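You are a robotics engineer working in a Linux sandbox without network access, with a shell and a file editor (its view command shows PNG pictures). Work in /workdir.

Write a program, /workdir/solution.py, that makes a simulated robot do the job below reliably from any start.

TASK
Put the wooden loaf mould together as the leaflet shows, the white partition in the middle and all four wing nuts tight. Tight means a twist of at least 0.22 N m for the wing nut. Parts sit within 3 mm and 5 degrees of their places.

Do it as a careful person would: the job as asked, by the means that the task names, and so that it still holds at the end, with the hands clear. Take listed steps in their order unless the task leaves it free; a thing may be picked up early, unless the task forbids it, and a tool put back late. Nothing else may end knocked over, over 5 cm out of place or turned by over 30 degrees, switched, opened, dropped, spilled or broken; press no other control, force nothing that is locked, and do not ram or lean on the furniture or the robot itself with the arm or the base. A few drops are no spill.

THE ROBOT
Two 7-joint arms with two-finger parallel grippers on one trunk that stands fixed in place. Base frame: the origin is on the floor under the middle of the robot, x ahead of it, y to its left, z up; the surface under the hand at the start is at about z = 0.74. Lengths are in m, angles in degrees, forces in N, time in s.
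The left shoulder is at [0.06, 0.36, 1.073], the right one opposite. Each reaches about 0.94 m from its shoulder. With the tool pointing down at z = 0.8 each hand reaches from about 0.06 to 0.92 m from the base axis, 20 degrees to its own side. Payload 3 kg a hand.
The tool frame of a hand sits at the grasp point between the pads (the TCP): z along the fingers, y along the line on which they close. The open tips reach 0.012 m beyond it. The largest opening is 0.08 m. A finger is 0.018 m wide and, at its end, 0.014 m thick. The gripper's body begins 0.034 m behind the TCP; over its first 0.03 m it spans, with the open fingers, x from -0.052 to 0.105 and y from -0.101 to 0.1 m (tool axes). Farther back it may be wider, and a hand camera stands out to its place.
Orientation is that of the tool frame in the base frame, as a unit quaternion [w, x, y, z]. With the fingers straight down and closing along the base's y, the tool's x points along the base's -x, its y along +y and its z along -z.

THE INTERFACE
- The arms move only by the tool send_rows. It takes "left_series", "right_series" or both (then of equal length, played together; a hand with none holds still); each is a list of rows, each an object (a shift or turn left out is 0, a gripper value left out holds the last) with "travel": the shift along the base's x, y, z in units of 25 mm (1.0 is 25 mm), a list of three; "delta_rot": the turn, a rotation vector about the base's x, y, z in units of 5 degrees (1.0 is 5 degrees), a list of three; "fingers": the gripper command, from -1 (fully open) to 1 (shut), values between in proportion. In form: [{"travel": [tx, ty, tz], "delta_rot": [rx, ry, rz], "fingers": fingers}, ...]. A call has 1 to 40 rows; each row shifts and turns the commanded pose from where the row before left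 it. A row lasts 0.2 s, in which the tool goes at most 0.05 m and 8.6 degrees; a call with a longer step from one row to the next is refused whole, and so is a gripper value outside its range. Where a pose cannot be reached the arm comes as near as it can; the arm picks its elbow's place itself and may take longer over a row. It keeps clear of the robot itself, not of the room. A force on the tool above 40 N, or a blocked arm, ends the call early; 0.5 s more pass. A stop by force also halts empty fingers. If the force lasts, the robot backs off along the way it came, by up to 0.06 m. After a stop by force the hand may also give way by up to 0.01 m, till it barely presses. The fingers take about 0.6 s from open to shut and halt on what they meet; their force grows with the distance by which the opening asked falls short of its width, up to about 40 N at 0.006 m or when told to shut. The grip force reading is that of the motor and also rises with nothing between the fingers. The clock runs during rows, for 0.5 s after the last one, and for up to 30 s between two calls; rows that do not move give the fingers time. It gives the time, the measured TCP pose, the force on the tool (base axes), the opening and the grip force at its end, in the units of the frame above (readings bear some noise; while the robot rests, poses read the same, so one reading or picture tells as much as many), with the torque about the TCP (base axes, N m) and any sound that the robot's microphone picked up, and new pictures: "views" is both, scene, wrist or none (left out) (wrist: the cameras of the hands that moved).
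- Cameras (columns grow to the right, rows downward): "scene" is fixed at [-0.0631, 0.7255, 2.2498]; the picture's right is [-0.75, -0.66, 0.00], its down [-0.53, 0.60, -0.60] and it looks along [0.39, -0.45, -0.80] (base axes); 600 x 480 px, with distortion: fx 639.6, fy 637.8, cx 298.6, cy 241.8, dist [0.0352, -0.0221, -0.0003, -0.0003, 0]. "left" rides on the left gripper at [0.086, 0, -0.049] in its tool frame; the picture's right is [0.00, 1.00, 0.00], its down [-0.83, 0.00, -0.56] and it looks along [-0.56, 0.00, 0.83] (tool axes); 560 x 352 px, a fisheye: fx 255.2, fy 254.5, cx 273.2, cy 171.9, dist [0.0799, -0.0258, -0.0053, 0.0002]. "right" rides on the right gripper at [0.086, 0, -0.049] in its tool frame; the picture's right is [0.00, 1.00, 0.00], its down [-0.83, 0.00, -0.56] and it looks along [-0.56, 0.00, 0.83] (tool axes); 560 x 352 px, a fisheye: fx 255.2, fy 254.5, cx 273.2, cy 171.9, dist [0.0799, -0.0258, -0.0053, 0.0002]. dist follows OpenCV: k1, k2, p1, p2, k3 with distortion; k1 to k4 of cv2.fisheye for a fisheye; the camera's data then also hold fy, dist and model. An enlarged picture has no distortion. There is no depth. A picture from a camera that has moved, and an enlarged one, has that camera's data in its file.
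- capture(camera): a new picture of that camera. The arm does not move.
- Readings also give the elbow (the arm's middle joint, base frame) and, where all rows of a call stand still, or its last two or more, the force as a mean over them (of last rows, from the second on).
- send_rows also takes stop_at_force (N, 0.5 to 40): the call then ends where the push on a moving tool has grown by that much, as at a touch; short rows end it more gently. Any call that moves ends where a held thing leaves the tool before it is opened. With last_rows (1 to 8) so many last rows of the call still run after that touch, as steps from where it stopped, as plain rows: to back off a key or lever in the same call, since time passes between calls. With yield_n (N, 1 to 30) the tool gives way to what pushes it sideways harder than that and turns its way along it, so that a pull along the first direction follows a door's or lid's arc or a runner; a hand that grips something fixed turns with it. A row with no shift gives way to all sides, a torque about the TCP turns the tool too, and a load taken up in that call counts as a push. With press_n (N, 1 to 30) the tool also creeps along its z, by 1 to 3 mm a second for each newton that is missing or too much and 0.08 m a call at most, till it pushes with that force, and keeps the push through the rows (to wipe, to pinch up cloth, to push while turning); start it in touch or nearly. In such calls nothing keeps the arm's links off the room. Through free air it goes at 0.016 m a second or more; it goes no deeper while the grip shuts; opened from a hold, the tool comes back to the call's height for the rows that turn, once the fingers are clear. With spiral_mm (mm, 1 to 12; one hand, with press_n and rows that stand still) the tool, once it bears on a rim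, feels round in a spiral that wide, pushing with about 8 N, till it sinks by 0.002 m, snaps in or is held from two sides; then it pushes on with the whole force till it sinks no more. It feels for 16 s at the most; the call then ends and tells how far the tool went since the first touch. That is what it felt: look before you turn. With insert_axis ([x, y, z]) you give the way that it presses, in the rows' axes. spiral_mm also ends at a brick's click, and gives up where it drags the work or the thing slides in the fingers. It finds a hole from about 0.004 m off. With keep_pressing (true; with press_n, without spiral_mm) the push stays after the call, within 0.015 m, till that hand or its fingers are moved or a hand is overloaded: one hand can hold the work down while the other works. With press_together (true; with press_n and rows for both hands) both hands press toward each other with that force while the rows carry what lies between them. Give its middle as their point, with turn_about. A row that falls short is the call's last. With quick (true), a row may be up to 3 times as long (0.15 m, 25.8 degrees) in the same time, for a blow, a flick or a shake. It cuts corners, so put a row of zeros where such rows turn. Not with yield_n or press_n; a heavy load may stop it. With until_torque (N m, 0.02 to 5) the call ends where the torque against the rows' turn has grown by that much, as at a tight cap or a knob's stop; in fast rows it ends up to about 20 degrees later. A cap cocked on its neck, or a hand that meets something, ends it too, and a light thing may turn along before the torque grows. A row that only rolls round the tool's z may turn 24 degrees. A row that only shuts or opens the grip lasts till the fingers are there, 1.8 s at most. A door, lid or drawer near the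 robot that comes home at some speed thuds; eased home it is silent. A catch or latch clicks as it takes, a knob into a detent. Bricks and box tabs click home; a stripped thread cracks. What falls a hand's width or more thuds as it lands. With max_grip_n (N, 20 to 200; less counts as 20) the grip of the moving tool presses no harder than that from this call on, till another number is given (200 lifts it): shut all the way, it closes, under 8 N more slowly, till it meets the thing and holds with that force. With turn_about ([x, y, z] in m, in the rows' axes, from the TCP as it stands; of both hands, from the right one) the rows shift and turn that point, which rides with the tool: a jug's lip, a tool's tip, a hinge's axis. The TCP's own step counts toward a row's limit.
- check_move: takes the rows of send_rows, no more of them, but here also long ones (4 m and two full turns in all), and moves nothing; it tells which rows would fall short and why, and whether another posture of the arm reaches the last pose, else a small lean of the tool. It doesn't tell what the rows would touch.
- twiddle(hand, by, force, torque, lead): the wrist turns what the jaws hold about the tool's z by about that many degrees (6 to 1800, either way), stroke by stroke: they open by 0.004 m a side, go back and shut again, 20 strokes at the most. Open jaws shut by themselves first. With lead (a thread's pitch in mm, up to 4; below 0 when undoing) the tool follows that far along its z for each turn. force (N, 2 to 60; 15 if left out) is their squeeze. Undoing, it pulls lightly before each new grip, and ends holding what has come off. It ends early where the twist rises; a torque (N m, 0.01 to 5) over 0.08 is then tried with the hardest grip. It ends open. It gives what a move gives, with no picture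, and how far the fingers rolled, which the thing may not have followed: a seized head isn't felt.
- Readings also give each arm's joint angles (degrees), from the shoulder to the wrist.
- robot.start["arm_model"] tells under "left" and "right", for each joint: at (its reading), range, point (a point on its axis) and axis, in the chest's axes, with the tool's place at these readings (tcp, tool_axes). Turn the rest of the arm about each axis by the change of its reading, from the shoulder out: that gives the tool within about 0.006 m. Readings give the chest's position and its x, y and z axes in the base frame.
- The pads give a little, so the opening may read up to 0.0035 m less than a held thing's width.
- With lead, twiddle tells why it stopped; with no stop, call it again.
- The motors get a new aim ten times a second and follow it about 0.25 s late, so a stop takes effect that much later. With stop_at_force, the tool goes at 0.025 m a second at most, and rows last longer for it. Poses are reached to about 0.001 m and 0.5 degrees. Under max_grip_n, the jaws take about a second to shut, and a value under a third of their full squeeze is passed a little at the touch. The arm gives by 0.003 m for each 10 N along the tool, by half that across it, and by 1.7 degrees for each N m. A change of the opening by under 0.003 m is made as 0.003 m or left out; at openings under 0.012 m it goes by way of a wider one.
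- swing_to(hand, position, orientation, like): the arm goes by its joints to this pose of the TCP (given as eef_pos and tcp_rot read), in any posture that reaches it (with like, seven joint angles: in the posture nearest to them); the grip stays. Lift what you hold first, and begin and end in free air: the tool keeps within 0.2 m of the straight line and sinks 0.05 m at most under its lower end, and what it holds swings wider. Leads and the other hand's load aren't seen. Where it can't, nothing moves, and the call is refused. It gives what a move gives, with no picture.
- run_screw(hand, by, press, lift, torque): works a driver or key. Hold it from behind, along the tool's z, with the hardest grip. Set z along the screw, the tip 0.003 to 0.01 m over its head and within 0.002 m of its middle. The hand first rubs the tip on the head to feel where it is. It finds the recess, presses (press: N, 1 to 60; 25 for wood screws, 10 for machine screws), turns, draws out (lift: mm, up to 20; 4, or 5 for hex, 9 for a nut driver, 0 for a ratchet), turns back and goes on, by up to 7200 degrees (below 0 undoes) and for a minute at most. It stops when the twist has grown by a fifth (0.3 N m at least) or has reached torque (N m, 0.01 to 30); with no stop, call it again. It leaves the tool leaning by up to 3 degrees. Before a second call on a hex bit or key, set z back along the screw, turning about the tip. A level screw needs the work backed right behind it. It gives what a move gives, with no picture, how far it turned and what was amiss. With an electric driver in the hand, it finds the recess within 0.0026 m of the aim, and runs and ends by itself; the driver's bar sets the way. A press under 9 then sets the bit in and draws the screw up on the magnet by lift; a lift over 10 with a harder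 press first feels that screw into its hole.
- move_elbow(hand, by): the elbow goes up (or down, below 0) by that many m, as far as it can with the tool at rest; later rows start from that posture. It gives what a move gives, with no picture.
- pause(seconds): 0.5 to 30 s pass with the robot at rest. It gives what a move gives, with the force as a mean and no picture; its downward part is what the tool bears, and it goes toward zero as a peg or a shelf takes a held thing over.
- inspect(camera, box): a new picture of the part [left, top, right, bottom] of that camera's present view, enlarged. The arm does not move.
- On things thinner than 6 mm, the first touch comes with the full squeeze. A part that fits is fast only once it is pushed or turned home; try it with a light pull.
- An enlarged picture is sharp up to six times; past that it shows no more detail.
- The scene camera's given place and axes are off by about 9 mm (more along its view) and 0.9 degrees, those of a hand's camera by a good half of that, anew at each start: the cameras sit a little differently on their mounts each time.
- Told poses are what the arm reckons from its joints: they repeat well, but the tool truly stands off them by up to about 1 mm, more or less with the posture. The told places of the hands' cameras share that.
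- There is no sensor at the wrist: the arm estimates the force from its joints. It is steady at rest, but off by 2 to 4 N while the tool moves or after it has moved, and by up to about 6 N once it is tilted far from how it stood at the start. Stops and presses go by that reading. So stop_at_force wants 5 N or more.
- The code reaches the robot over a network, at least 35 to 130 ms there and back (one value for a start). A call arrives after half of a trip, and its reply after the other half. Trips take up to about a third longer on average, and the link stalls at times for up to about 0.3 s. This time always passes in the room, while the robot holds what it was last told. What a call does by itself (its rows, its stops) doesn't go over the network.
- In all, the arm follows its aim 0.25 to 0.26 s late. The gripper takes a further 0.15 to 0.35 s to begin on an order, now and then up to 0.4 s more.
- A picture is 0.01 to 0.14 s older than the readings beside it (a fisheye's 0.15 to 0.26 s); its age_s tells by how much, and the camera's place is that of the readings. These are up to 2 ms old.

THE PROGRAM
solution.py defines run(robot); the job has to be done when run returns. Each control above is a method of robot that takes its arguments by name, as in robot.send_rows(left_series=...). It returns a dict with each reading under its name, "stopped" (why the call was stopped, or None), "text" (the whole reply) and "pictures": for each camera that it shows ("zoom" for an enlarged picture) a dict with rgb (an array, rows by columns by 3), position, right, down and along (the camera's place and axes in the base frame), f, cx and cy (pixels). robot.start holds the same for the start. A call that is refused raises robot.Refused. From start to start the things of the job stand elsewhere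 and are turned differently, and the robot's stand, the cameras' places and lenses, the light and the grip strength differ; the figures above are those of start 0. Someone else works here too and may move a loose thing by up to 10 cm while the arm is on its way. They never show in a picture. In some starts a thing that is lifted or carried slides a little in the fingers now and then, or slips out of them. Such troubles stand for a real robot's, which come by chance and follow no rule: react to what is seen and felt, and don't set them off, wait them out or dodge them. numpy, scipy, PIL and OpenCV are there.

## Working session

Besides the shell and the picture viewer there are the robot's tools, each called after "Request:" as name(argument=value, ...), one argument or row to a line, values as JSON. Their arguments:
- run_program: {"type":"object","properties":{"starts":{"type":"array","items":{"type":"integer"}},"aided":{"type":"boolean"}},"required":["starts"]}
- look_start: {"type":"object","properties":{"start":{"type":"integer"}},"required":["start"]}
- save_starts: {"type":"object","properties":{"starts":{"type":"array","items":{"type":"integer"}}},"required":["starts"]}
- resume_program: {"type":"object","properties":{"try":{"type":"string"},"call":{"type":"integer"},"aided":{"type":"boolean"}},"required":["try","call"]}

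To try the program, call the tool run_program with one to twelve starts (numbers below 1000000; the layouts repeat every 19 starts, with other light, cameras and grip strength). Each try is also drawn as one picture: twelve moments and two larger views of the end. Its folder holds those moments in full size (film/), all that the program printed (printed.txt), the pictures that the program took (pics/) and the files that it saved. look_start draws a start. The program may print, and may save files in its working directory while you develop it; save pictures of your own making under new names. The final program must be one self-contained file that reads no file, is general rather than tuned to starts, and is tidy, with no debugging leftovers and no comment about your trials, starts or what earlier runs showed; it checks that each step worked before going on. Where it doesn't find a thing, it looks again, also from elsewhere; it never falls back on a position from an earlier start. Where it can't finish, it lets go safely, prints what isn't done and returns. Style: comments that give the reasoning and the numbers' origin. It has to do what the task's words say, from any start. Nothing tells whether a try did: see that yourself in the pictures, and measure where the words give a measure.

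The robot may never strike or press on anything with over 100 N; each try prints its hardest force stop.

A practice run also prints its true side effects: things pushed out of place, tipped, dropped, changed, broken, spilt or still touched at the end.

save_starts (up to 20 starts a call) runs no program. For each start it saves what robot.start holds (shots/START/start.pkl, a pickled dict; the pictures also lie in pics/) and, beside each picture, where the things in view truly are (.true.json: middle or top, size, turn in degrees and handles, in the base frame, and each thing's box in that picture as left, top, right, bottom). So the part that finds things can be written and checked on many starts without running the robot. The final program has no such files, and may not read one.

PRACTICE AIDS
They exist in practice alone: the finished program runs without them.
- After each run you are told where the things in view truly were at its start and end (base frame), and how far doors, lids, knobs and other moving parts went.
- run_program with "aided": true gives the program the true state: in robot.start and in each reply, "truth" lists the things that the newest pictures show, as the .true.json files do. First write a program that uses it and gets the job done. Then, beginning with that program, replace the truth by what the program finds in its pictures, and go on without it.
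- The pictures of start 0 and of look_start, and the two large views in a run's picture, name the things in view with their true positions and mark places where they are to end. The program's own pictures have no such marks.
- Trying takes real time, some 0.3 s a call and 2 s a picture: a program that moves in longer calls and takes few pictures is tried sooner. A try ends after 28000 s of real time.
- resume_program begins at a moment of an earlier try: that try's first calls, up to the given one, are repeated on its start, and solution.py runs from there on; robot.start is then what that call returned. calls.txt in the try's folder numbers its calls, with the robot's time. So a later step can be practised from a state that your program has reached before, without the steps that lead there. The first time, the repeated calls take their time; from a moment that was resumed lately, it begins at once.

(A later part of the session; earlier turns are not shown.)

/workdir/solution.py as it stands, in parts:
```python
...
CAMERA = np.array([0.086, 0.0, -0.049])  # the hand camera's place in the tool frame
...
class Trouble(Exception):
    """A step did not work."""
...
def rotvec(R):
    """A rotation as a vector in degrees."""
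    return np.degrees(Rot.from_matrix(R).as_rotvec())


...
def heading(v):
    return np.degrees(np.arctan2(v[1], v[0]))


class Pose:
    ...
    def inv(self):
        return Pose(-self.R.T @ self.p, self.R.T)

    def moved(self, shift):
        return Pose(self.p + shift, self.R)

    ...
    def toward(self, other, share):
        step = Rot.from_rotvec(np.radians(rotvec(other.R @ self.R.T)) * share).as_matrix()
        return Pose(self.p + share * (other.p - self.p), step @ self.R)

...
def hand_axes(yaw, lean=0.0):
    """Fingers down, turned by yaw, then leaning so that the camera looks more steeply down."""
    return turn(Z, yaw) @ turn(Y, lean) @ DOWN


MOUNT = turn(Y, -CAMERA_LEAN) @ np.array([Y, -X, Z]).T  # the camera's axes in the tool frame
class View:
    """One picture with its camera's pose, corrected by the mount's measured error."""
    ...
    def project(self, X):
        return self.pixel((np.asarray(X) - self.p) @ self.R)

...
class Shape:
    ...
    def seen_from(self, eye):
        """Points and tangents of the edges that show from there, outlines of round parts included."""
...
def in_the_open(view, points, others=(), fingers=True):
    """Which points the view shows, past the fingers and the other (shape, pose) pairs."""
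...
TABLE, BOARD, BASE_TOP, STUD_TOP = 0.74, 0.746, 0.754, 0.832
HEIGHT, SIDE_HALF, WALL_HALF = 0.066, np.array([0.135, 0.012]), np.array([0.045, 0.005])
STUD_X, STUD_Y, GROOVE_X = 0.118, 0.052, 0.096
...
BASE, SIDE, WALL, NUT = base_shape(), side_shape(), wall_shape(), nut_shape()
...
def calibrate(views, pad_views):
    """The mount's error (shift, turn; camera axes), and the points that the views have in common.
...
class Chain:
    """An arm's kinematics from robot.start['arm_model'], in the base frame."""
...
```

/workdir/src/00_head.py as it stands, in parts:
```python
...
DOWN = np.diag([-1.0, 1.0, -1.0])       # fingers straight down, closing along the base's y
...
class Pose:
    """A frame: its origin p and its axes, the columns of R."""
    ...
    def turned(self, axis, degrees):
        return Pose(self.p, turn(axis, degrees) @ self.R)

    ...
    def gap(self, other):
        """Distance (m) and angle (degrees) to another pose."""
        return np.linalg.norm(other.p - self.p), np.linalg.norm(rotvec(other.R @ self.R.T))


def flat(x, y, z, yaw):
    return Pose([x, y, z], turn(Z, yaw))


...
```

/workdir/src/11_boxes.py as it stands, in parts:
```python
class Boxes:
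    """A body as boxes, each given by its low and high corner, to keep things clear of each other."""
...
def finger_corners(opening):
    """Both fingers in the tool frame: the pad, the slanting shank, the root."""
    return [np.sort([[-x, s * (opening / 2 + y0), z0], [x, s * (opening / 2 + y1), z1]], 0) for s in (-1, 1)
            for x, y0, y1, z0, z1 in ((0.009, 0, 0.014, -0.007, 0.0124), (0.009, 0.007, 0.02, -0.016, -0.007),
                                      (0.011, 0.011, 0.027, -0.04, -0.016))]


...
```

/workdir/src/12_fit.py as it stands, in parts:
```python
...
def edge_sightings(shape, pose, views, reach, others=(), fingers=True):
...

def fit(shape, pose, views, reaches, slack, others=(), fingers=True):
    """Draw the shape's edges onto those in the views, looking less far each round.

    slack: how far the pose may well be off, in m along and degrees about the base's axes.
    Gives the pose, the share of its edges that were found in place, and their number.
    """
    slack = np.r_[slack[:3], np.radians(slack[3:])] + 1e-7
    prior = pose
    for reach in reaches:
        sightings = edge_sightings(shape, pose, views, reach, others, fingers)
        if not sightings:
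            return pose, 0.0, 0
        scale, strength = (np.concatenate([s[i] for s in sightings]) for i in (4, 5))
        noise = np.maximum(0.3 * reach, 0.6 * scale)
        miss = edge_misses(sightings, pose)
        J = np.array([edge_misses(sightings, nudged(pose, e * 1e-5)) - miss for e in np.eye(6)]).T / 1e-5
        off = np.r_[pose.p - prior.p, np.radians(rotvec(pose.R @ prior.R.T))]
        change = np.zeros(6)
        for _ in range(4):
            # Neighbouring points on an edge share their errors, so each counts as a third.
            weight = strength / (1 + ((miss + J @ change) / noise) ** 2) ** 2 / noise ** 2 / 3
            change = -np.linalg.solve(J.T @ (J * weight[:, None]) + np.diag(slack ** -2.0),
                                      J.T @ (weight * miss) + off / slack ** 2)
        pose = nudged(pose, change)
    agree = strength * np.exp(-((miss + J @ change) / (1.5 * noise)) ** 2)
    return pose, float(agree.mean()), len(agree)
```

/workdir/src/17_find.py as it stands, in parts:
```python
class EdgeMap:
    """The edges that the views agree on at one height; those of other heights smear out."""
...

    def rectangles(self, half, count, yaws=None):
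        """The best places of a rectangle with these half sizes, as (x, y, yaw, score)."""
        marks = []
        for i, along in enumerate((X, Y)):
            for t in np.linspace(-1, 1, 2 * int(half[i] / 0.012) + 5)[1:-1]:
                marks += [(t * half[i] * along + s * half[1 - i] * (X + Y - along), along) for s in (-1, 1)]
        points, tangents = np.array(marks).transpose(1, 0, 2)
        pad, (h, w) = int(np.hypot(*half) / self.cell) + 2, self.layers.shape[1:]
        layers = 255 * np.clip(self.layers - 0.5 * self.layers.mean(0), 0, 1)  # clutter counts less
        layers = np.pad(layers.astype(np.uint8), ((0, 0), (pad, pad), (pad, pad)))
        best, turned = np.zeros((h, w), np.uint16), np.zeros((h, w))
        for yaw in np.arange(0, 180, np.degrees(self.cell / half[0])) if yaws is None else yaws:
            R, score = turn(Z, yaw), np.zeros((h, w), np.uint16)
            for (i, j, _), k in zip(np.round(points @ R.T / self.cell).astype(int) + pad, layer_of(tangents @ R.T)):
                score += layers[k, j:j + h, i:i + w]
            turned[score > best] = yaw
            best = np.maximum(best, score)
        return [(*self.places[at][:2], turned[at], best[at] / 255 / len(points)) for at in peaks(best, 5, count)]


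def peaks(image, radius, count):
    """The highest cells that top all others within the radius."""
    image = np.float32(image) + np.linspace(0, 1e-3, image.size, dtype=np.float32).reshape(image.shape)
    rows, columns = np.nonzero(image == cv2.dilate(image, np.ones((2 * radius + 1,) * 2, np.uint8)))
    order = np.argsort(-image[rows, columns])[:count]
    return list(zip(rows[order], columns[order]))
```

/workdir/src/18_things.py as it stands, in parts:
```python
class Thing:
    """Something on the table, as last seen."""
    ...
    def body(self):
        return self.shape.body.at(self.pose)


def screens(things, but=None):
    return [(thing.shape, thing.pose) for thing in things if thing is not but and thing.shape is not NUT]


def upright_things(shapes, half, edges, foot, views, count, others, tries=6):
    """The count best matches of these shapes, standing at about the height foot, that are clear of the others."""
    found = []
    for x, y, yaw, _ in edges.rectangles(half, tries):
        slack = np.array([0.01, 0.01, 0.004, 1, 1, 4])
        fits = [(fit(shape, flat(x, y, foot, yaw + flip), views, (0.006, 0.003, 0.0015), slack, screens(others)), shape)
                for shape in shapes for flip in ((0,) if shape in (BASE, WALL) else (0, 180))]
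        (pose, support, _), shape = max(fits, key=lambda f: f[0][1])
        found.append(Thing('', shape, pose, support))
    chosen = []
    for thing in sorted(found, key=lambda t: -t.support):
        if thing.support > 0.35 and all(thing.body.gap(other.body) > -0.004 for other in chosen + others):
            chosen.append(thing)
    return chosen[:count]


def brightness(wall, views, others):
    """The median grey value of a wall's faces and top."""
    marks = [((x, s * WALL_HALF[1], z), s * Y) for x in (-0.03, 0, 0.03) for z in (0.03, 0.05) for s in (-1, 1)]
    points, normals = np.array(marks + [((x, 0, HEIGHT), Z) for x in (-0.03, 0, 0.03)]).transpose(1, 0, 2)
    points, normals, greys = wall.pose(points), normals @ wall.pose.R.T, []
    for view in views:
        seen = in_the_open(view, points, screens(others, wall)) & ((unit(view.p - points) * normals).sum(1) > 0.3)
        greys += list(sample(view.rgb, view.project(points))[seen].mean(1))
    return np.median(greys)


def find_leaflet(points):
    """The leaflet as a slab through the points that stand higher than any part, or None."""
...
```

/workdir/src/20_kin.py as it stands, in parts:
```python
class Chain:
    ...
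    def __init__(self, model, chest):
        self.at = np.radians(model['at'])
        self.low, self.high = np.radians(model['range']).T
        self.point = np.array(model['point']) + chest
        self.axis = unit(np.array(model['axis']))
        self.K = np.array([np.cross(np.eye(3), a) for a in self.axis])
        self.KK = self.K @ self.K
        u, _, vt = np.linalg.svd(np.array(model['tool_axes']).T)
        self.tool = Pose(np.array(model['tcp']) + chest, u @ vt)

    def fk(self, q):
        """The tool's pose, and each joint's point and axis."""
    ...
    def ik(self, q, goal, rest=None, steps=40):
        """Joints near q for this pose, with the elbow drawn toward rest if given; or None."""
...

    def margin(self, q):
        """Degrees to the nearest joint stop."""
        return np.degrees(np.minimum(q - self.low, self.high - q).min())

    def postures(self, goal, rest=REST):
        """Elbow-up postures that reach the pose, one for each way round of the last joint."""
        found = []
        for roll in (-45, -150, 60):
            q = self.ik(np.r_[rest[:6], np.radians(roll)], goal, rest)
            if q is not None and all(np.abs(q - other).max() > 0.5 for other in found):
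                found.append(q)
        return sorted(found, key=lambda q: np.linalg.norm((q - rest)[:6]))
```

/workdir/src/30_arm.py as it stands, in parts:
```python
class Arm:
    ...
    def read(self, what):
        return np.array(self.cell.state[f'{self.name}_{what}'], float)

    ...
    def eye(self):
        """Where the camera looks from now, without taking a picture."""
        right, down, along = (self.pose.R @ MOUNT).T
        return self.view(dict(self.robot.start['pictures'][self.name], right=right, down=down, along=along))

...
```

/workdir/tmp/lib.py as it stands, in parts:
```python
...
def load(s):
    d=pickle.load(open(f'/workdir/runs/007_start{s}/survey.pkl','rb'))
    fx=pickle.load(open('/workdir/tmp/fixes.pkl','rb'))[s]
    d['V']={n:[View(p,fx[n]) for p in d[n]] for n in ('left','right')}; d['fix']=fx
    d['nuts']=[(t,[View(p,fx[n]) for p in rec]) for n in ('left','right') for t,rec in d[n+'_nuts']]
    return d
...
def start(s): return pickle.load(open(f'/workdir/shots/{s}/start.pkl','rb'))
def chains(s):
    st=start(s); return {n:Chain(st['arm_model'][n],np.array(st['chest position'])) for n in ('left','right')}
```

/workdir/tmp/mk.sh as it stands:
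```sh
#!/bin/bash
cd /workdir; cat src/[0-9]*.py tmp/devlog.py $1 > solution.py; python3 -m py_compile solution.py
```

```bash
cd /workdir; python3 - <<'E'
p='/workdir/src/12_fit.py'; s=open(p).read()
s=s.replace('''def fit(shape, pose, views, reaches, slack, others=(), fingers=True):''','''def fit(shape, pose, views, reaches, slack, others=(), axes=np.eye(3)):''')
s=s.replace("slack: how far the pose may well be off, in m along and degrees about the base's axes.","slack: how far the pose may well be off, in m along and degrees about the axes.")
s=s.replace('''    slack = np.r_[slack[:3], np.radians(slack[3:])] + 1e-7
''','''    axes = np.kron(np.eye(2), axes)
    stiff = axes @ np.diag(np.r_[slack[:3], np.radians(slack[3:])] ** -2.0) @ axes.T
''')
s=s.replace("edge_sightings(shape, pose, views, reach, others, fingers)\n        if not sightings","edge_sightings(shape, pose, views, reach, others)\n        if not sightings")
s=s.replace('''            change = -np.linalg.solve(J.T @ (J * weight[:, None]) + np.diag(slack ** -2.0),
                                      J.T @ (weight * miss) + off / slack ** 2)''','''            change = -np.linalg.solve(J.T @ (J * weight[:, None]) + stiff, J.T @ (weight * miss) + stiff @ off)''')
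s=s.rstrip()+'\n\n\n'
open(p,'w').write(s)
p='/workdir/src/20_kin.py'; s=open(p).read()
s=s.replace("self.low, self.high = np.radians(model['range']).T","self.low, self.high = np.radians(np.array(model['range']) + [7, -7]).T  # short of the stops")
a=s.index('    def margin'); b=s.index('    def postures')
s=s[:a]+s[b:]
s=s[:s.index('    def postures')]+'''    def strain(self, q):
        """How awkward a posture is: far from rest, near a stop, or nearly stretched."""
        near = np.maximum(0.25 - np.minimum(q - self.low, self.high - q), 0)
        return np.linalg.norm((q - self.REST)[:6]) + 4 * near.sum()

    def postures(self, goal):
        """Elbow-up postures that reach the pose, the easiest first."""
        found = []
        for roll in (-45, -150, 60):
            q = self.ik(np.r_[self.REST[:6], np.radians(roll)], goal, self.REST)
            if q is not None and all(np.abs(q - other).max() > 0.5 for other in found):
                found.append(q)
        return sorted(found, key=self.strain)


'''
open(p,'w').write(s)
p='/workdir/src/18_things.py'; s=open(p).read()
a=s.index('def upright_things'); b=s.index('def brightness')
s=s[:a]+'''def best_matches(shapes, guesses, views, count, others):
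    """Up to count things of these shapes, fitted from the guessed poses, that keep clear of each other."""
    found = []
    for shape in shapes:
        for guess in guesses:
            for flip in (0,) if shape in (BASE, WALL) else (0, 180):
                pose, support, _ = fit(shape, guess.turned(Z, flip), views, (0.006, 0.003, 0.0015),
                                       (0.01, 0.01, 0.004, 1, 1, 4), screens(others))
                found.append(Thing('', shape, pose, support))
    chosen = []
    for thing in sorted(found, key=lambda t: -t.support):
        if thing.support > 0.43 and all(thing.body.gap(other.body) > -0.004 for other in chosen + others):
            chosen.append(thing)
    return chosen[:count]


'''+s[b:]
open(p,'w').write(s)
p='/workdir/src/17_find.py'; s=open(p).read()
s=s.replace('''def rectangles(self, half, count, yaws=None):
        """The best places of a rectangle with these half sizes, as (x, y, yaw, score)."""''','''def rectangles(self, half, count, foot):
        """The best poses of a thing whose top has these half sizes and whose foot is at that height."""''')
s=s.replace("np.degrees(self.cell / half[0])) if yaws is None else yaws:","np.degrees(self.cell / half[0])):")
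s=s.replace("return [(*self.places[at][:2], turned[at], best[at] / 255 / len(points)) for at in peaks(best, 5, count)]","return [flat(*self.places[at][:2], foot, turned[at]) for at in peaks(best, 5, count)]\n")
s=s.replace("(best, 5, count)]\n\n\n\n","(best, 5, count)]\n\n\n")
open(p,'w').write(s+'\n\n')
E
python3 - <<'E'
exec(open('/workdir/tmp/lib.py').read())
st=start(0); print(st['arm_model']['left']['range'], st['arm_model']['right']['range'])
c=chains(0)['left']
for x in (0.4,0.6,0.8,0.83,0.85,0.86):
    t0=time.time(); qs=c.postures(Pose([x,0.36,0.84],DOWN)); print(x,[(np.degrees(q).round().tolist(),round(c.strain(q),2)) for q in qs],round(time.time()-t0,3))
t,P,A=c.fk(qs[0] if qs else c.REST); print(P.round(3))
print(c.fk(c.REST)[1].round(3), c.fk(c.REST)[0].p)
E
cat runs/010_start13/printed.txt | head; cat runs/010_start13/log.txt; cat tmp/e1.py
```

```text
[[-164.0, 164.0], [-99.0, 99.0], [-164.0, 164.0], [6.0, 174.0], [-164.0, 164.0], [-33.0, 179.0], [-209.0, 119.0]] [[-164.0, 164.0], [-99.0, 99.0], [-164.0, 164.0], [6.0, 174.0], [-164.0, 164.0], [-33.0, 179.0], [-209.0, 119.0]]
0.4 [([0.0, -3.0, 0.0, 167.0, 0.0, 16.0, 0.0], np.float64(1.97))] 0.01
0.6 [([0.0, 21.0, 0.0, 129.0, -0.0, 30.0, 0.0], np.float64(0.73))] 0.009
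0.8 [([0.0, 50.0, 0.0, 77.0, -0.0, 53.0, 0.0], np.float64(1.41))] 0.009
0.83 [([0.0, 57.0, 0.0, 64.0, -0.0, 59.0, 0.0], np.float64(1.65))] 0.009
0.85 [([0.0, 64.0, 0.0, 52.0, -0.0, 64.0, 0.0], np.float64(1.88))] 0.009
0.86 [([0.0, 69.0, 0.0, 43.0, -0.0, 69.0, 0.0], np.float64(2.06))] 0.009
[[0.06  0.36  1.073]
 [0.06  0.36  1.073]
 [0.355 0.36  1.187]
 [0.384 0.36  1.11 ]
 [0.772 0.36  1.047]
 [0.772 0.36  1.047]
 [0.86  0.36  0.94 ]]
[[0.06  0.36  1.073]
 [0.06  0.36  1.073]
 [0.005 0.36  1.384]
 [0.086 0.36  1.399]
 [0.46  0.36  1.278]
 [0.46  0.36  1.278]
 [0.552 0.36  1.174]] [0.55522427 0.36006508 1.07442975]
right [-0.0018, 0.0029, 0.0085,-0.0063,-0.0063,-0.0024] 405
base [0.6786,0.0026,0.7396] -10.04 0.6607
stud [ 0.0001,-0.0004,-0.0001] 0.3941 113
nut [0.509, -0.292, 0.752] 116 [ 0.5088,-0.2921, 0.7529] 116.6 [0.35, 0.31, 0.23, 0.26, 0.23, 0.2]
nut [0.523, -0.337, 0.756] 0 [ 0.5231,-0.3369, 0.7556] 11.25 [0.23, 0.22, 0.21, 0.21, 0.21, 0.19]
at nut t=130.6 [ 0.5237,-0.3376, 0.7645] F [-1.4,-0.2, 1.9] T [-0.11,-0.39, 0.  ] op 0.0459 q7 -74 None
shut t=132.4 [ 0.5231,-0.3378, 0.7639] F [-0.2,-1.3, 1.8] T [0.08,0.  ,0.1 ] op 0.0348 q7 -74 None
lifted t=134.2 [ 0.5231,-0.3377, 0.8836] F [-1.9,-0.1,-1.6] T [ 0.02,-0.22,-0.11] op 0.0348 q7 -76 None
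over t=140.0 [ 0.553 ,-0.0281, 0.8516] F [ 0.2,-0.4,-3. ] T [ 0.07,-0.03, 0.05] op 0.0348 q7 -149 None
stud [ 0.5531,-0.0283, 0.8316]
touch t=142.3 [ 0.5531,-0.0288, 0.8464] F [-0.9,-0.5,-0.6] T [ 0.01,-0.26, 0.05] op 0.0348 q7 -149 stopped in row 7 (right hand): the force on the tool changed by as much as was asked; the commanded pose now lies on the row's line, as far along as the tool got
roll t=145.5 [ 0.5532,-0.0286, 0.846 ] F [-1.8,-0.3, 4.5] T [-0.05, 0.07, 0.01] op 0.0346 q7 -93 None
w: [0.245, -0.247, 1.3171]
right joints allow a turn about the tool's z of: [250.0, -150.0]
chest position: [-0.0, 0.0001, 1.073]
chest axes: [[1.0, 0.0, 0.0001], [0.0, 1.0, 0.0], [-0.0001, 0.0, 1.0]]
roll t=146.9 [ 0.5534,-0.0286, 0.8457] F [-1.8,-1.5, 4.1] T [-0.09,-0.19,-0.09] op 0.0348 q7 -39 None
 [0.2332, -0.2289, 1.3171]
right joints allow a turn about the tool's z of: [190.0, -210.0]
chest position: [-0.0, 0.0001, 1.073]
chest axes: [[1.0, 0.0, 0.0001], [0.0, 1.0, 0.0], [-0.0001, 0.0, 1.0]]
roll t=148.4 [ 0.5535,-0.0287, 0.8456] F [-1.6,-2.5, 3.3] T [-0.21,-0.14,-0.05] op 0.0348 q7 16 None
 [0.2199, -0.2098, 1.3149]
right joints allow a turn about the tool's z of: [130.0, -270.0]
chest position: [-0.0, 0.0001, 1.073]
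chest axes: [[1.0, 0.0, 0.0001], [0.0, 1.0, 0.0], [-0.0001, 0.0, 1.0]]
roll t=149.8 [ 0.5534,-0.029 , 0.8454] F [-0.3,-2.9, 2.5] T [-0.08,-0.01,-0.08] op 0.0348 q7 71 None
: [0.2041, -0.1891, 1.3109]
right joints allow a turn about the tool's z of: [70.0, -330.0]
chest position: [-0.0, 0.0001, 1.073]
chest axes: [[1.0, 0.0, 0.0001], [0.0, 1.0, 0.0], [-0.0001, 0.0, 1.0]]
open t=153.8 [ 0.5535,-0.029 , 0.8455] F [-0.4,-0.2,-1.3] T [-0.08,-0.06,-0.08] op 0.0456 q7 71 None
back t=157.7 [ 0.5524,-0.0277, 0.8435] F [ 0.4, 0.1,-1.5] T [ 0.02, 0.07,-0.1 ] op 0.0456 q7 -91 None
shut t=159.5 [ 0.5526,-0.0282, 0.8434] F [ 0.3, 0. ,-0.5] T [-0.08,-0.04,-0.02] op 0.0348 q7 -91 None
twiddle t=179.3 [ 0.5528,-0.0298, 0.8422] F [ 0.9,-0.6,-0.4] T [0.03,0.04,0.05] op 0.0540 q7 76 None
t: 179.3
left_eef_pos: [0.351, 0.4495, 1.0999]
left_tcp_rot: [-0.001, 0.001, 1.0, 0.002]
left_contact_force: [0.4, -1.4, -0.8]
left_mean force: [0.6, -1.03, -0.75]
left_ft_torque: [0.11, 0.31, 0.12]
left_opening: 0.0799
left_finger_force: 0.0
left_joint angles: [-10.3, -47.1, -5.7, 155.1, -4.6, 71.9, -12.9]
left_elbow: [-0.114, 0.3368, 1.3478]
right_eef_pos: [0.5528, -0.0298, 0.8422]
right_tcp_rot: [-0.003, 0.427, 0.904, 0.001]
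right_contact_force: [0.9, -0.6, -0.4]
right_mean force: [0.72, -0.52, -0.34]
right_ft_torque: [0.03, 0.04, 0.05]
right_opening: 0.054
right_finger_force: 0.0
right_joint angles: [48.6, 28.1, -14.8, 117.5, 12.5, 35.9, 75.9]
right_elbow: [0.221, -0.2088, 1.3139]
chest position: [0.0001, 0.0001, 1.073]
chest axes: [[1.0, 0.0, 0.0], [0.0, 1.0, 0.0], [0.0, 0.0, 1.0]]
fingers rolled: 360.0
strokes: 3
def run(robot):
    c=Cell0(robot); out={'nuts':[]}
    nuts=[t for t in robot.start['truth'] if t['name']=='wing nut']
    up=[t for t in nuts if t['tilt']<5][0]
    B=T(robot,'studded')
    a=c.arms['left' if up['centre'][1]>B.p[1] else 'right']
    for b in c.arms.values(): go(b,Pose([0.35,0.45*b.sign,1.1],DOWN))
    V=survey0(a); out['fix']=a.fix; out['survey']=[pk(v) for v in V]
    B,sup,k=fit(BASE,Pose([*B.p[:2],TABLE],B.R),V,(0.004,0.002,0.0015),np.array([.01,.01,.003,.1,.1,5])); log('base',B.p,heading(B.R[:,0]),sup)
    S=B(STUDS); S=S[np.argsort(np.linalg.norm(S[:,:2]-[0.06,0.36*a.sign],axis=1))]
    out['studs']=[]
    for s in S[:3][::-1]:
        go7(a,Pose(s+[0,0,0.08],DOWN),-170); W=[]
        for i in range(4):
            if i: roll(a,-80)
            a.look(); W.append(a.zoom(np.r_[cube(s,0.012),cube(s-0.06*Z,0.02)]))
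        out['studs'].append([pk(v) for v in W])
    Bs=base_shape(False)
    B2,sup,k=fit(Bs,B,W,(0.002,0.001,0.0005),np.array([.003,.003,.003,.01,.01,.01])); log('stud',B2.p-B.p,sup,k)
    stud=S[0]+B2.p-B.p
    L=NutLooks()
    mine=[t for t in nuts if (t['centre'][1]>B.p[1])==(a.sign>0)]; mine.sort(key=lambda t:-t['tilt'])
    for t in mine:
        p=np.array(t['centre']); go7(a,Pose(p+[0,0,0.1],DOWN),-170); W=[]
        for i in range(4):
            if i: roll(a,-80)
            a.look(); W.append(a.zoom(cube(p,0.016)))
        out['nuts'].append((t,[pk(v) for v in W]))
        F=L.search(W,p); R=[fit(NUT,p_,W,(0.002,0.0012,0.0008,0.0006),np.array([.004,.004,.004,15,15,15])) for p_,_ in F]
        N=max(R,key=lambda r:r[1])[0]; log('nut',t['centre'],t['tilt'],N(NUT_MIDDLE),angle(N.R[:,2],Z),[round(r[1],2) for r in R])
    dump('e1',out)
    yaw=heading(N.R[:,0])+90
    g=Pose([*N(0.013*Z)[:2],BOARD+0.017],hand_axes(yaw)); g2=Pose(g.p,hand_axes(yaw+180))
    best=min([(abs(np.degrees(q[6])+60),i,q) for i,G in enumerate((g,g2)) for q in a.chain.postures(G.moved(0.08*Z))],key=lambda r:r[0]); g=(g,g2)[best[1]]
    a.swing(g.moved(0.08*Z),best[2]); a.fingers(0.046); a.line(g.moved(0.01*Z)); s=a.line(g,step=0.003,still=2); st(a,'at nut',s)
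    a.fingers(0,still=3); st(a,'shut'); a.line(g.moved(0.12*Z),still=2); st(a,'lifted')
    a.look(); v=a.zoom(cube(a.pose(0.006*Z),0.02)); out['held']=pk(v)
    G=Pose(stud+[0,0,0.017+0.03],DOWN); go7(a,G,-150); a.line(Pose(stud+[0,0,0.017+0.003],a.aim.R),still=3); st(a,'over'); log('stud',stud)
    out['over']=pk(a.zoom(cube(a.pose(0.012*Z),0.025)))
    s=a.line(a.aim.moved(-0.012*Z),step=0.001,stop_at_force=6); st(a,'touch',s)
    a.look(); out['touch']=pk(a.zoom(cube(a.pose(0.012*Z),0.025)))
    for i in range(4):
        s=roll(a,-60,step=15,press_n=4); st(a,'roll',s); log(c.state['text'][-200:])
    a.look(); out['rolled']=pk(a.zoom(cube(a.pose(0.012*Z),0.025)))
    a.fingers(0.046,still=3); st(a,'open'); a.look(); out['open']=pk(a.zoom(cube(a.pose(0.012*Z),0.025)))
    dump('e1',out)
    roll(a,180); st(a,'back'); a.fingers(0,still=3); st(a,'shut')
    c.state=robot.twiddle(hand=a.name,by=360,lead=1.0); a.aim=a.pose; st(a,'twiddle'); log(c.state['text']); 
    a.fingers(0.05); a.line(a.aim.moved(0.05*Z)); a.look(); out['end']=pk(a.zoom(cube(stud,0.025)))
    dump('e1',out)
```

```bash
cd /workdir; cat > src/30_arm.py <<'E'
class Arm:
    """One arm with its gripper and camera."""
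    def __init__(self, bench, name):
        self.bench, self.robot, self.name = bench, bench.robot, name
        start = self.robot.start
        self.chain = Chain(start['arm_model'][name], np.array(start['chest position']))
        self.sign = 1 if name == 'left' else -1
        self.fix = np.zeros(6)  # the camera mount's error
        self.load, self.hold = None, None  # what it carries, and that thing's pose in the tool frame
        self.parked = False

    def read(self, what):
        return np.array(self.bench.state[f'{self.name}_{what}'], float)

    @property
    def pose(self):
        w, x, y, z = self.read('tcp_rot')
        return Pose(self.read('eef_pos'), Rot.from_quat([x, y, z, w]).as_matrix())

    @property
    def q(self):
        return np.radians(self.read('joint angles'))

    @property
    def opening(self):
        return float(self.read('opening'))

    def stretch(self, point):
        """How far out from the shoulder a point lies; with the tool straight down 0.805 m is the limit."""
        return np.linalg.norm((point - self.chain.point[0])[:2])

    def call(self, control, **arguments):
        """Work a control of the robot; gives why it was cut short, or None."""
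        self.bench.state = getattr(self.robot, control)(**arguments)
        return self.bench.state['stopped']

    def send(self, rows, **options):
        for i in range(0, len(rows), 40):
            stopped = self.call('send_rows', **{self.name + '_series': rows[i:i + 40]}, **options)
            if stopped:
                return stopped
        return None

    def line(self, *goals, step=0.03, spin=8.0, still=1, **options):
        """Straight moves through these poses, at most step (m) and spin (degrees) a row."""
        rows, here = [], self.pose
        for goal in goals:
            way, swing = here.gap(goal)
            n = int(max(1, np.ceil(way / step - 1e-6), np.ceil(swing / spin - 1e-6)))
            rows += [row((goal.p - here.p) / n, rotvec(goal.R @ here.R.T) / n)] * n
            here = goal
        return self.send(rows + [row()] * still, **options)

    def shift(self, by, **options):
        return self.line(self.pose.moved(by), **options)

    def roll_rows(self, degrees):
        """Rows that roll about the tool's own z, which may go 24 degrees a row."""
        n = int(np.ceil(abs(degrees) / 23))
        return [row(spin=self.pose.R[:, 2] * degrees / n)] * n

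    def settle(self, goal):
        """Go the last bit to a pose in free air, by what the arm reads."""
        for _ in range(4):
            way, swing = self.pose.gap(goal)
            if way < 0.0002 and swing < 0.15:
                break
            if self.line(goal, step=0.015, still=2):
                raise Trouble('the hand met something')
        log('   settle', self.pose.gap(goal)[0] * 1000, self.pose.gap(goal)[1], _)

    def fingers(self, opening, **options):
        return self.send([row(opening=opening)], **options)

    def swing(self, goal, q):
        x, y, z, w = Rot.from_matrix(goal.R).as_quat().tolist()
        if self.call('swing_to', hand=self.name, position=goal.p.tolist(), orientation=[w, x, y, z],
                     like=np.degrees(q).tolist()):
            raise Trouble('the arm was stopped on its way')

    def body(self, pose, opening, hold=None, q=None):
        """The hand at this pose, with its load if hold tells how it is held, and the forearm if q is given."""
        body = (HAND + Boxes(*finger_corners(opening))).at(pose)
        if hold:
            body = body + hold[0].body.at(pose @ hold[1])
        if q is not None:
            joints = self.chain.fk(q)[1]
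            body = body + rod(joints[3], joints[5], 0.06) + rod(joints[5], joints[6], 0.05)
        return body

    def route(self, goal, q):
        """Poses that lead to the goal clear of everything: up, across and down, as low as may be."""
        start, room = self.pose, self.bench.room(self.load)
        hold = self.load and (self.load.shape, self.hold)

        def gap(pose, joints=None):
            return self.body(pose, self.opening, hold, joints).gap(room)

        needs = [min(0.018, gap(end) - 0.001) for end in (start, goal)]
        ways = [(height, pull) for height in (0, 0.87, 0.92, 0.97, 1.03, 1.1) for pull in (0, 0.06, 0.14)]
        for height, pull in sorted(ways, key=lambda way: way[0] + 1.5 * way[1]):
            a, b = (end.moved([-min(pull, max(end.p[0] - 0.45, 0)), 0, max(height - end.p[2], 0)])
                    for end in (start, goal))
            qa, qb = self.chain.ik(self.q, a), self.chain.ik(q, b)
            if qa is None or qb is None:
                continue
            n = int(max(2, a.gap(b)[0] / 0.035, np.abs(qb - qa).max() / 0.125)) + 1
            # The tool goes straight, but turns as the joints would, so that none of them meets a stop.
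            across = []
            for t in np.linspace(0, 1, n + 1):
                joints = qa + t * (qb - qa)
                across.append(Pose(a.p + t * (b.p - a.p), self.chain.fk(joints)[0].R))
                joints = self.chain.ik(joints, across[-1])
                if joints is None or gap(across[-1], joints) < min(0.018, np.interp(t, [0, 0.2, 0.8, 1], [
                        needs[0], 0.018, 0.018, needs[1]])):
                    break
            else:
                if all(gap(end.toward(top, t)) >= need for end, top, need in zip((start, goal), (a, b), needs)
                       for t in (0.2, 0.4, 0.6, 0.8)):
                    return [a, a] + across[1:-1] + [b, b, goal]  # it rests a row at each corner
        raise Trouble('there is no clear way for the hand')

    def travel(self, goal, q=None):
        """Go through free air to a pose well clear of things."""
        self.bench.make_way(self)
        if q is None:
            postures = self.chain.postures(goal)
            if not postures:
                raise Trouble('a pose is out of reach')
            q = min(postures, key=lambda p: self.chain.strain(p) + 0.1 * abs(p[6] - self.q[6]))
        stopped = self.line(*self.route(goal, q), step=0.045, spin=8.5, still=2)
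        log('   travel', 't', self.bench.state['t'], goal.p, 'off', self.pose.gap(goal)[0] * 1000, self.pose.gap(goal)[1], np.degrees(self.q - q).round(), stopped)
        if stopped:
            raise Trouble('the hand was stopped on its way: ' + stopped)
        if np.abs(self.q - q).max() > 0.45 or self.pose.gap(goal)[0] > 0.004 or self.pose.gap(goal)[1] > 2:
            self.swing(goal, q)  # the arm has picked another elbow than the one planned for

    def view(self, pic):
        return View(pic, self.fix, self.pose.p, self.opening)

    def rest(self):
        """Let the arm come to rest and the pictures, up to 0.26 s old, catch up with it."""
        self.call('pause', seconds=0.5)

    def look(self):
        self.rest()
        return self.view(self.robot.capture(camera=self.name)['pictures'][self.name])

    def eye(self, pose=None):
        """What the camera would cover from this pose of the tool, without taking a picture."""
        pose = pose or self.pose
        right, down, along = (pose.R @ MOUNT).T
        pic = dict(self.robot.start['pictures'][self.name], right=right, down=down, along=along)
        return View(pic, self.fix, pose.p, self.opening)

    def zoom(self, points, least=58):
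        """An enlarged picture round these points; least (px) keeps within the sharp six times."""
        eye = self.eye()
        uv = eye.project(np.reshape(points, (-1, 3)))
        half = min(max(np.ptp(uv, axis=0).max() / 2, least / 2), eye.h / 2 - 1)
        mid = np.clip((uv.min(0) + uv.max(0)) / 2, half, np.array([eye.w, eye.h]) - half)
        box = [int(v) for v in (*(mid - half), *(mid + half))]
        return self.view(self.robot.inspect(camera=self.name, box=box)['pictures']['zoom'])


def row(shift=(0, 0, 0), spin=(0, 0, 0), opening=None):
    """One row of send_rows from a shift (m), a turn (degrees) and an opening (m)."""
    made = {'travel': [float(v) / 0.025 for v in shift], 'delta_rot': [float(v) / 5 for v in spin]}
    if opening is not None:
        made['fingers'] = float(np.clip(1 - opening / 0.04, -1, 1))
    return made


def camera_at(place, yaw, lean):
    """The tool pose that puts the hand camera at this place."""
    axes = hand_axes(yaw, lean)
    return Pose(np.array(place) - axes @ CAMERA, axes)


def cube(middle, half):
    return middle + half * np.array([[i, j, k] for i in (-1, 1) for j in (-1, 1) for k in (-1, 1)])


E
cat > src/40_bench.py <<'E'
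# Camera place, yaw and lean for the left hand's survey; the right hand's is its mirror image. The views
# cover that half of the table from all round, with the hand above anything that stands there.
SURVEY = [((0.42, 0.36, 1.17), 0, 15), ((0.62, 0.36, 1.16), 0, 38), ((0.60, 0.47, 1.17), -75, 5),
          ((0.66, 0.25, 1.2), -165, 20), ((0.58, 0.2, 1.09), -100, 35), ((0.58, 0.08, 1.18), 70, 25),
          ((0.42, 0.06, 1.15), 0, 5)]
AREA = (0.58, 0.0), (0.33, 0.6)  # middle and half sizes of the part of the table that the hands can reach


class Bench:
    """The two arms and what is known of the things before them."""
    def __init__(self, robot):
        self.robot, self.state = robot, robot.start
        self.arms = [Arm(self, 'left'), Arm(self, 'right')]
        self.things, self.views, self.points = [], [], np.zeros((0, 3))

    def named(self, *names):
        return [thing for thing in self.things if thing.name in names]

    def room(self, *but):
        """Everything that a hand could meet."""
        return sum((thing.body for thing in self.things if thing not in but), Boxes([(0.2, -1, 0.6), (1.3, 1, TABLE)]))

    def park(self, arm):
        if not arm.parked:
            arm.travel(Pose([0.33, 0.5 * arm.sign, 1.08], hand_axes(25 * arm.sign)))
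            arm.parked = True

    def make_way(self, arm):
        """Only one arm is over the table at a time."""
        if arm.parked:
            for other in self.arms:
                self.park(other)
            arm.parked = False

    def survey_with(self, arm):
        """Look over the arm's half of the table, and calibrate its camera on these pictures."""
        self.make_way(arm)
        arm.fingers(0.08)
        views = []
        for (x, y, z), yaw, lean in SURVEY:
            pose = camera_at([x, y * arm.sign, z], yaw * arm.sign, lean)
            arm.swing(pose, arm.chain.postures(pose)[0])
            arm.rest()
            views.append(arm.look())
        pads = [arm.zoom(arm.pose(cube(np.array([0, side * 0.046, 0.001]), np.array([0.014, 0.014, 0.017]))))
                for side in (-1, 1)]
        arm.fix, points = calibrate(views, pads)
        log('fix', arm.name, arm.fix, len(points))
        self.views += views
        self.points = np.r_[self.points, points]

    def survey(self):
        """Find the base, the sides, the walls, the boards and the leaflet."""
        self.things, self.views = [], []
        for arm in self.arms:
            self.park(arm)
        for arm in self.arms:
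            self.survey_with(arm)
        views, things = self.views, self.things
        tops, lows = (EdgeMap(views, height, *AREA) for height in (0.811, 0.75))

        def add(name, shapes, guesses, count):
            for thing in best_matches(shapes, guesses, views, count, things):
                thing.name = name
                things.append(thing)

        add('side', [SIDE], tops.rectangles(SIDE_HALF, 6, 0.745), 2)
        add('base', [BASE], lows.rectangles(BASE_HALF, 4, TABLE), 1)
        add('end wall', [WALL], tops.rectangles(WALL_HALF, 8, 0.745), 3)
        walls = self.named('end wall')
        # A board's edges are faint, so each wall, if it stands in its cleats, also tells where one might lie.
        under = [Pose(wall.pose([s * 0.04, s * y, 0]) * [1, 1, 0] + TABLE * Z, wall.pose.R)
                 for wall in walls for y in (0.03, -0.005) for s in (-1, 1)]
        add('board', BOARDS, lows.rectangles(BOARD_HALF, 5, TABLE) + under, 2)
        if [len(self.named(name)) for name in ('base', 'side', 'end wall')] != [1, 2, 3]:
            raise Trouble('not all the wooden parts were found')
        max(walls, key=lambda wall: brightness(wall, views, things)).name = 'partition'
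        leaflet = find_leaflet(self.points)
        things += [leaflet] if leaflet else []
        for thing in things:
            log('found', thing.name, thing.pose.p, heading(thing.pose.R[:, 0]), thing.support)

    def refit(self, thing, views, reaches=(0.004, 0.002, 0.001, 0.0007), lift=0.001, tilt=0.2):
        """Fit a standing thing anew; False if it is not there any more."""
        pose, support, count = fit(thing.shape, thing.pose, views, reaches, (0.005, 0.005, lift, tilt, tilt, 2),
                                   screens(self.things, thing))
        log('   refit', thing.name, (pose.p - thing.pose.p) * 1000, rotvec(pose.R @ thing.pose.R.T).round(2), support, count)
        if support > 0.4 and count > 20:
            thing.pose = pose
        return support > 0.4 and count > 20


E
cat > src/50_wood.py <<'E'
GRIP_DEPTH = 0.013  # the TCP below a part's top: the pads bear fully, and the camera still sees the top


def half_width(thing):
    return thing.shape.body.half[0, 1]


class Job(Bench):
    def grips(self, arm, part):
        """Ways to take a standing part from above: (cost, the part's pose in the tool frame, opening)."""
        room, found = self.room(part), []
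        for along in (0, 0.02, -0.02, 0.04, -0.04) if part.shape is SIDE else (0, 0.015, -0.015):
            for yaw in (0, 180):
                hold = Pose([along, 0, HEIGHT - GRIP_DEPTH], hand_axes(yaw)).inv()
                grip = part.pose @ hold.inv()
                for spare in (0.008, 0.005, 0.003, 0.002):
                    opening = 2 * (half_width(part) + spare)
                    if min(arm.body(grip.moved(up * Z), opening).gap(room) for up in (0, 0.02, 0.05)) > 0.002:
                        found.append((30 * abs(along) + 50 * (0.008 - spare), hold, opening))
                        break
        return found

    def ways(self, part, place):
        """Ways to bring the part to its place: (cost, arm, hold, opening, place), the easiest first."""
        found = []
        for arm in self.arms:
            for cost, hold, opening in self.grips(arm, part):
                for end in [place] + ([place.turned(Z, 180)] if part.shape is WALL else []):
                    hands = [(pose @ hold.inv()).moved(0.1 * Z) for pose in (part.pose, end)]
                    if max(arm.stretch(hand.p) for hand in hands) < 0.8:
                        strains = [min(map(arm.chain.strain, arm.chain.postures(hand)), default=9) for hand in hands]
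                        if max(strains) < 9:
                            found.append((cost + sum(s * s for s in strains), arm, hold, opening, end))
        return sorted(found, key=lambda way: way[0])

    def check_hold(self, arm, views):
        """Measure how the part sits in the fingers; they leave it free only in the plane of their pads."""
        part = arm.load
        pose, support, count = fit(part.shape, arm.pose @ arm.hold, views, (0.004, 0.002, 0.001, 0.0005),
                                   (0.003, 0.0003, 0.003, 0.4, 3, 0.4), axes=arm.pose.R)
        hold = arm.pose.inv() @ pose
        grip = arm.hold.inv().p
        log('   hold', (hold(grip) - arm.hold(grip)) * 1000, rotvec(hold.R @ arm.hold.R.T).round(2), support, count, 'op', arm.opening)
        keep('hold', views[0], part.shape, pose)
        arm.hold, part.pose = hold, pose

    def take(self, arm, part, hold, opening):
        """Lift a standing part clear of its cleats."""
        arm.travel((part.pose @ hold.inv()).moved(0.09 * Z))
        arm.fingers(0.08)
        view = arm.look()
        if not self.refit(part, [view]):
            raise Trouble(f'the {part.name} has been moved')
        keep('take', view, part.shape, part.pose)
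        grip = part.pose @ hold.inv()
        arm.send([row(opening=opening)])
        arm.settle(grip.moved((GRIP_DEPTH + 0.02) * Z))
        stopped = arm.line(grip, step=0.005, stop_at_force=10)
        st(arm, 'at part', stopped)
        arm.fingers(0, max_grip_n=200)
        st(arm, 'shut')
        if stopped or abs(arm.opening - 2 * half_width(part)) > 0.004:
            raise Trouble(f'the {part.name} was missed')
        arm.load, arm.hold = part, hold
        arm.shift(0.035 * Z, step=0.01)
        self.check_hold(arm, [arm.look()])

    def let_go(self, arm, rise=0.06):
        part = arm.load
        part.pose = arm.pose @ arm.hold
        arm.fingers(2 * half_width(part) + 0.012)
        arm.load = None
        arm.shift(rise * Z, step=0.015)

    def push_home(self, arm, place, above):
        """Lower the part from this height above its place; True once it is down."""
        goal = place @ arm.hold.inv()
        arm.settle(goal.moved(above * Z))
        for force in (8, 18):
            stopped = arm.line(goal.moved(-0.006 * Z), step=0.005, stop_at_force=force, still=0)
            short = arm.pose.p[2] - goal.p[2]
            st(arm, 'push %.1f' % (short * 1000), stopped and stopped[:20])
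            if short < 0.002 or short > above - 0.012:
                break
        return short < 0.002

    def put_side(self, side, row_of_studs):
        base = self.named('base')[0]
        seat = flat(0, row_of_studs * STUD_Y, BASE_TOP - TABLE, 90 + 90 * row_of_studs)  # the grooves face inward
        _, arm, hold, opening, _ = self.ways(side, base.pose @ seat)[0]
        log('side', arm.name, hold.p, opening)
        self.take(arm, side, hold, opening)
        above = STUD_TOP - BASE_TOP + 0.006
        outward = base.pose.R[:, 1] * row_of_studs
        for attempt in range(3):
            # From a little to one side the camera sees the studs that the side is to go onto.
            arm.travel((base.pose @ seat @ arm.hold.inv()).moved((above + 0.02) * Z - 0.045 * outward))
            view = arm.look()
            self.check_hold(arm, [view])
            if not self.refit(base, [view], lift=0.0005, tilt=0.05):
                raise Trouble('the base has been moved')
            keep('base', view, BASE, base.pose)
            if self.push_home(arm, base.pose @ seat, above):
                break
            arm.shift(0.02 * Z)
        else:
            raise Trouble('the side does not go onto its studs')
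        # Out against its studs, the side leaves the walls the most room.
        arm.shift(0.002 * outward, step=0.001)
        base.pose = base.pose.moved(0.001 * outward)
        self.let_go(arm)
        side.pose = base.pose @ seat
        side.row = row_of_studs
        return arm

    def put_wall(self, wall, groove):
        base, sides = self.named('base')[0], self.named('side')
        seat = flat(groove * GROOVE_X, 0, BASE_TOP - TABLE, 90)
        _, arm, hold, opening, place = self.ways(wall, base.pose @ seat)[0]
        log('wall', wall.name, arm.name, hold.p, opening)
        self.take(arm, wall, hold, opening)
        above = HEIGHT + 0.004
        for attempt in range(3):
            aside = base.pose.R[:, 0] * (-groove or 1) * 0.026
            arm.travel((place @ arm.hold.inv()).moved((above + 0.02) * Z + aside))
            view = arm.look()
            self.check_hold(arm, [view])
            ends = []
            for side in sides:
                mouth = np.array([-side.row * groove * GROOVE_X, 0.009, HEIGHT])
                self.refit(side, [view], lift=0.0005, tilt=0.1)
                close = arm.zoom(cube(side.pose(mouth), 0.022))
                pose, support, count = fit(SIDE, side.pose, [close], (0.001, 0.0005, 0.0003), (0.002, 0.002, 0.0002, 0.05, 0.05, 0.3), screens(self.things, side))
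                log('   groove', (pose(mouth) - side.pose(mouth)) * 1000, support, count)
                keep('groove', close, SIDE, pose)
                ends.append(pose(mouth))
            along = (ends[1] - ends[0]) * np.sign((ends[1] - ends[0]) @ place.R[:, 0])
            old = place
            place = flat(*np.mean(ends, 0)[:2], np.mean(ends, 0)[2] - HEIGHT, heading(along))
            log('   place', (place.p - old.p) * 1000, heading(along) - heading(old.R[:, 0]), 'span', np.linalg.norm(along))
            if self.push_home(arm, place, above):
                break
            arm.shift(0.02 * Z)
        else:
            raise Trouble('the wall does not go into its grooves')
        self.let_go(arm)
E
cat > tmp/devlog.py <<'E'


import pickle, time, traceback
_LOG=open('log.txt','w'); _T0=time.time(); _K=[0]
def log(*a):
    _LOG.write(' '.join((np.array2string(np.round(x,4),separator=',',suppress_small=True) if isinstance(x,np.ndarray) else ('%.4g'%x if isinstance(x,float) else str(x))) for x in a)+'\n'); _LOG.flush()
def dump(name,obj): pickle.dump(obj,open(name+'.pkl','wb'))
def pk(v): return (v.pic,v.tool.p,v.opening)
def st(a,tag,s=None): log('  ',tag,'t=%.1f'%a.bench.state['t'],a.pose.p,'F',a.read('contact_force').round(1),'T',a.read('ft_torque').round(2),'op %.4f'%a.opening,'q7 %.0f'%np.degrees(a.q[6]),s or '')
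def keep(tag,v,shape,pose):
    k=2 if v.model=='fisheye' else 1
    img=cv2.resize(v.rgb,None,fx=k,fy=k,interpolation=cv2.INTER_CUBIC)
    P=pose(shape.seen_from(pose.inv()(v.p))[0]); P=P[in_the_open(v,P)] if len(P) else P
    for u in v.project(P): cv2.circle(img,(int(((u[0]+.5)*k-.5)*16),int(((u[1]+.5)*k-.5)*16)),20,(0,255,0),-1,cv2.LINE_AA,4)
    _K[0]+=1; cv2.imwrite('k%03d_%s.jpg'%(_K[0],tag),img[...,::-1]); log('   [k%03d]'%_K[0])
E
cat > tmp/e4.py <<'E'
def run(robot):
    try:
        j=Job(robot); j.survey()
        dump('survey',[(pk(v),j.arms[i//7].fix) for i,v in enumerate(j.views)])
        base=j.named('base')[0]; sides=sorted(j.named('side'),key=lambda s:-s.pose.p[1])
        r=1 if base.pose.R[1,1]>0 else -1
        for s,k in zip(sides,(r,-r)): j.put_side(s,k)
        g=1 if base.pose.R[1,0]>0 else -1
        walls=sorted(j.named('end wall'),key=lambda s:-s.pose.p[1])
        for w,k in zip(walls+j.named('partition'),(g,-g,0)): j.put_wall(w,k)
        for a in j.arms: j.park(a)
        j.views=[]
        for a in j.arms: j.survey_with(a)
        dump('survey2',[(pk(v),j.arms[i//7].fix) for i,v in enumerate(j.views)])
        dump('things',[(t.name,t.pose.p,t.pose.R) for t in j.things])
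    except Exception: log(traceback.format_exc())
E
tmp/mk.sh tmp/e4.py; wc solution.py
```

```text
 1245  7835 61197 solution.py
```

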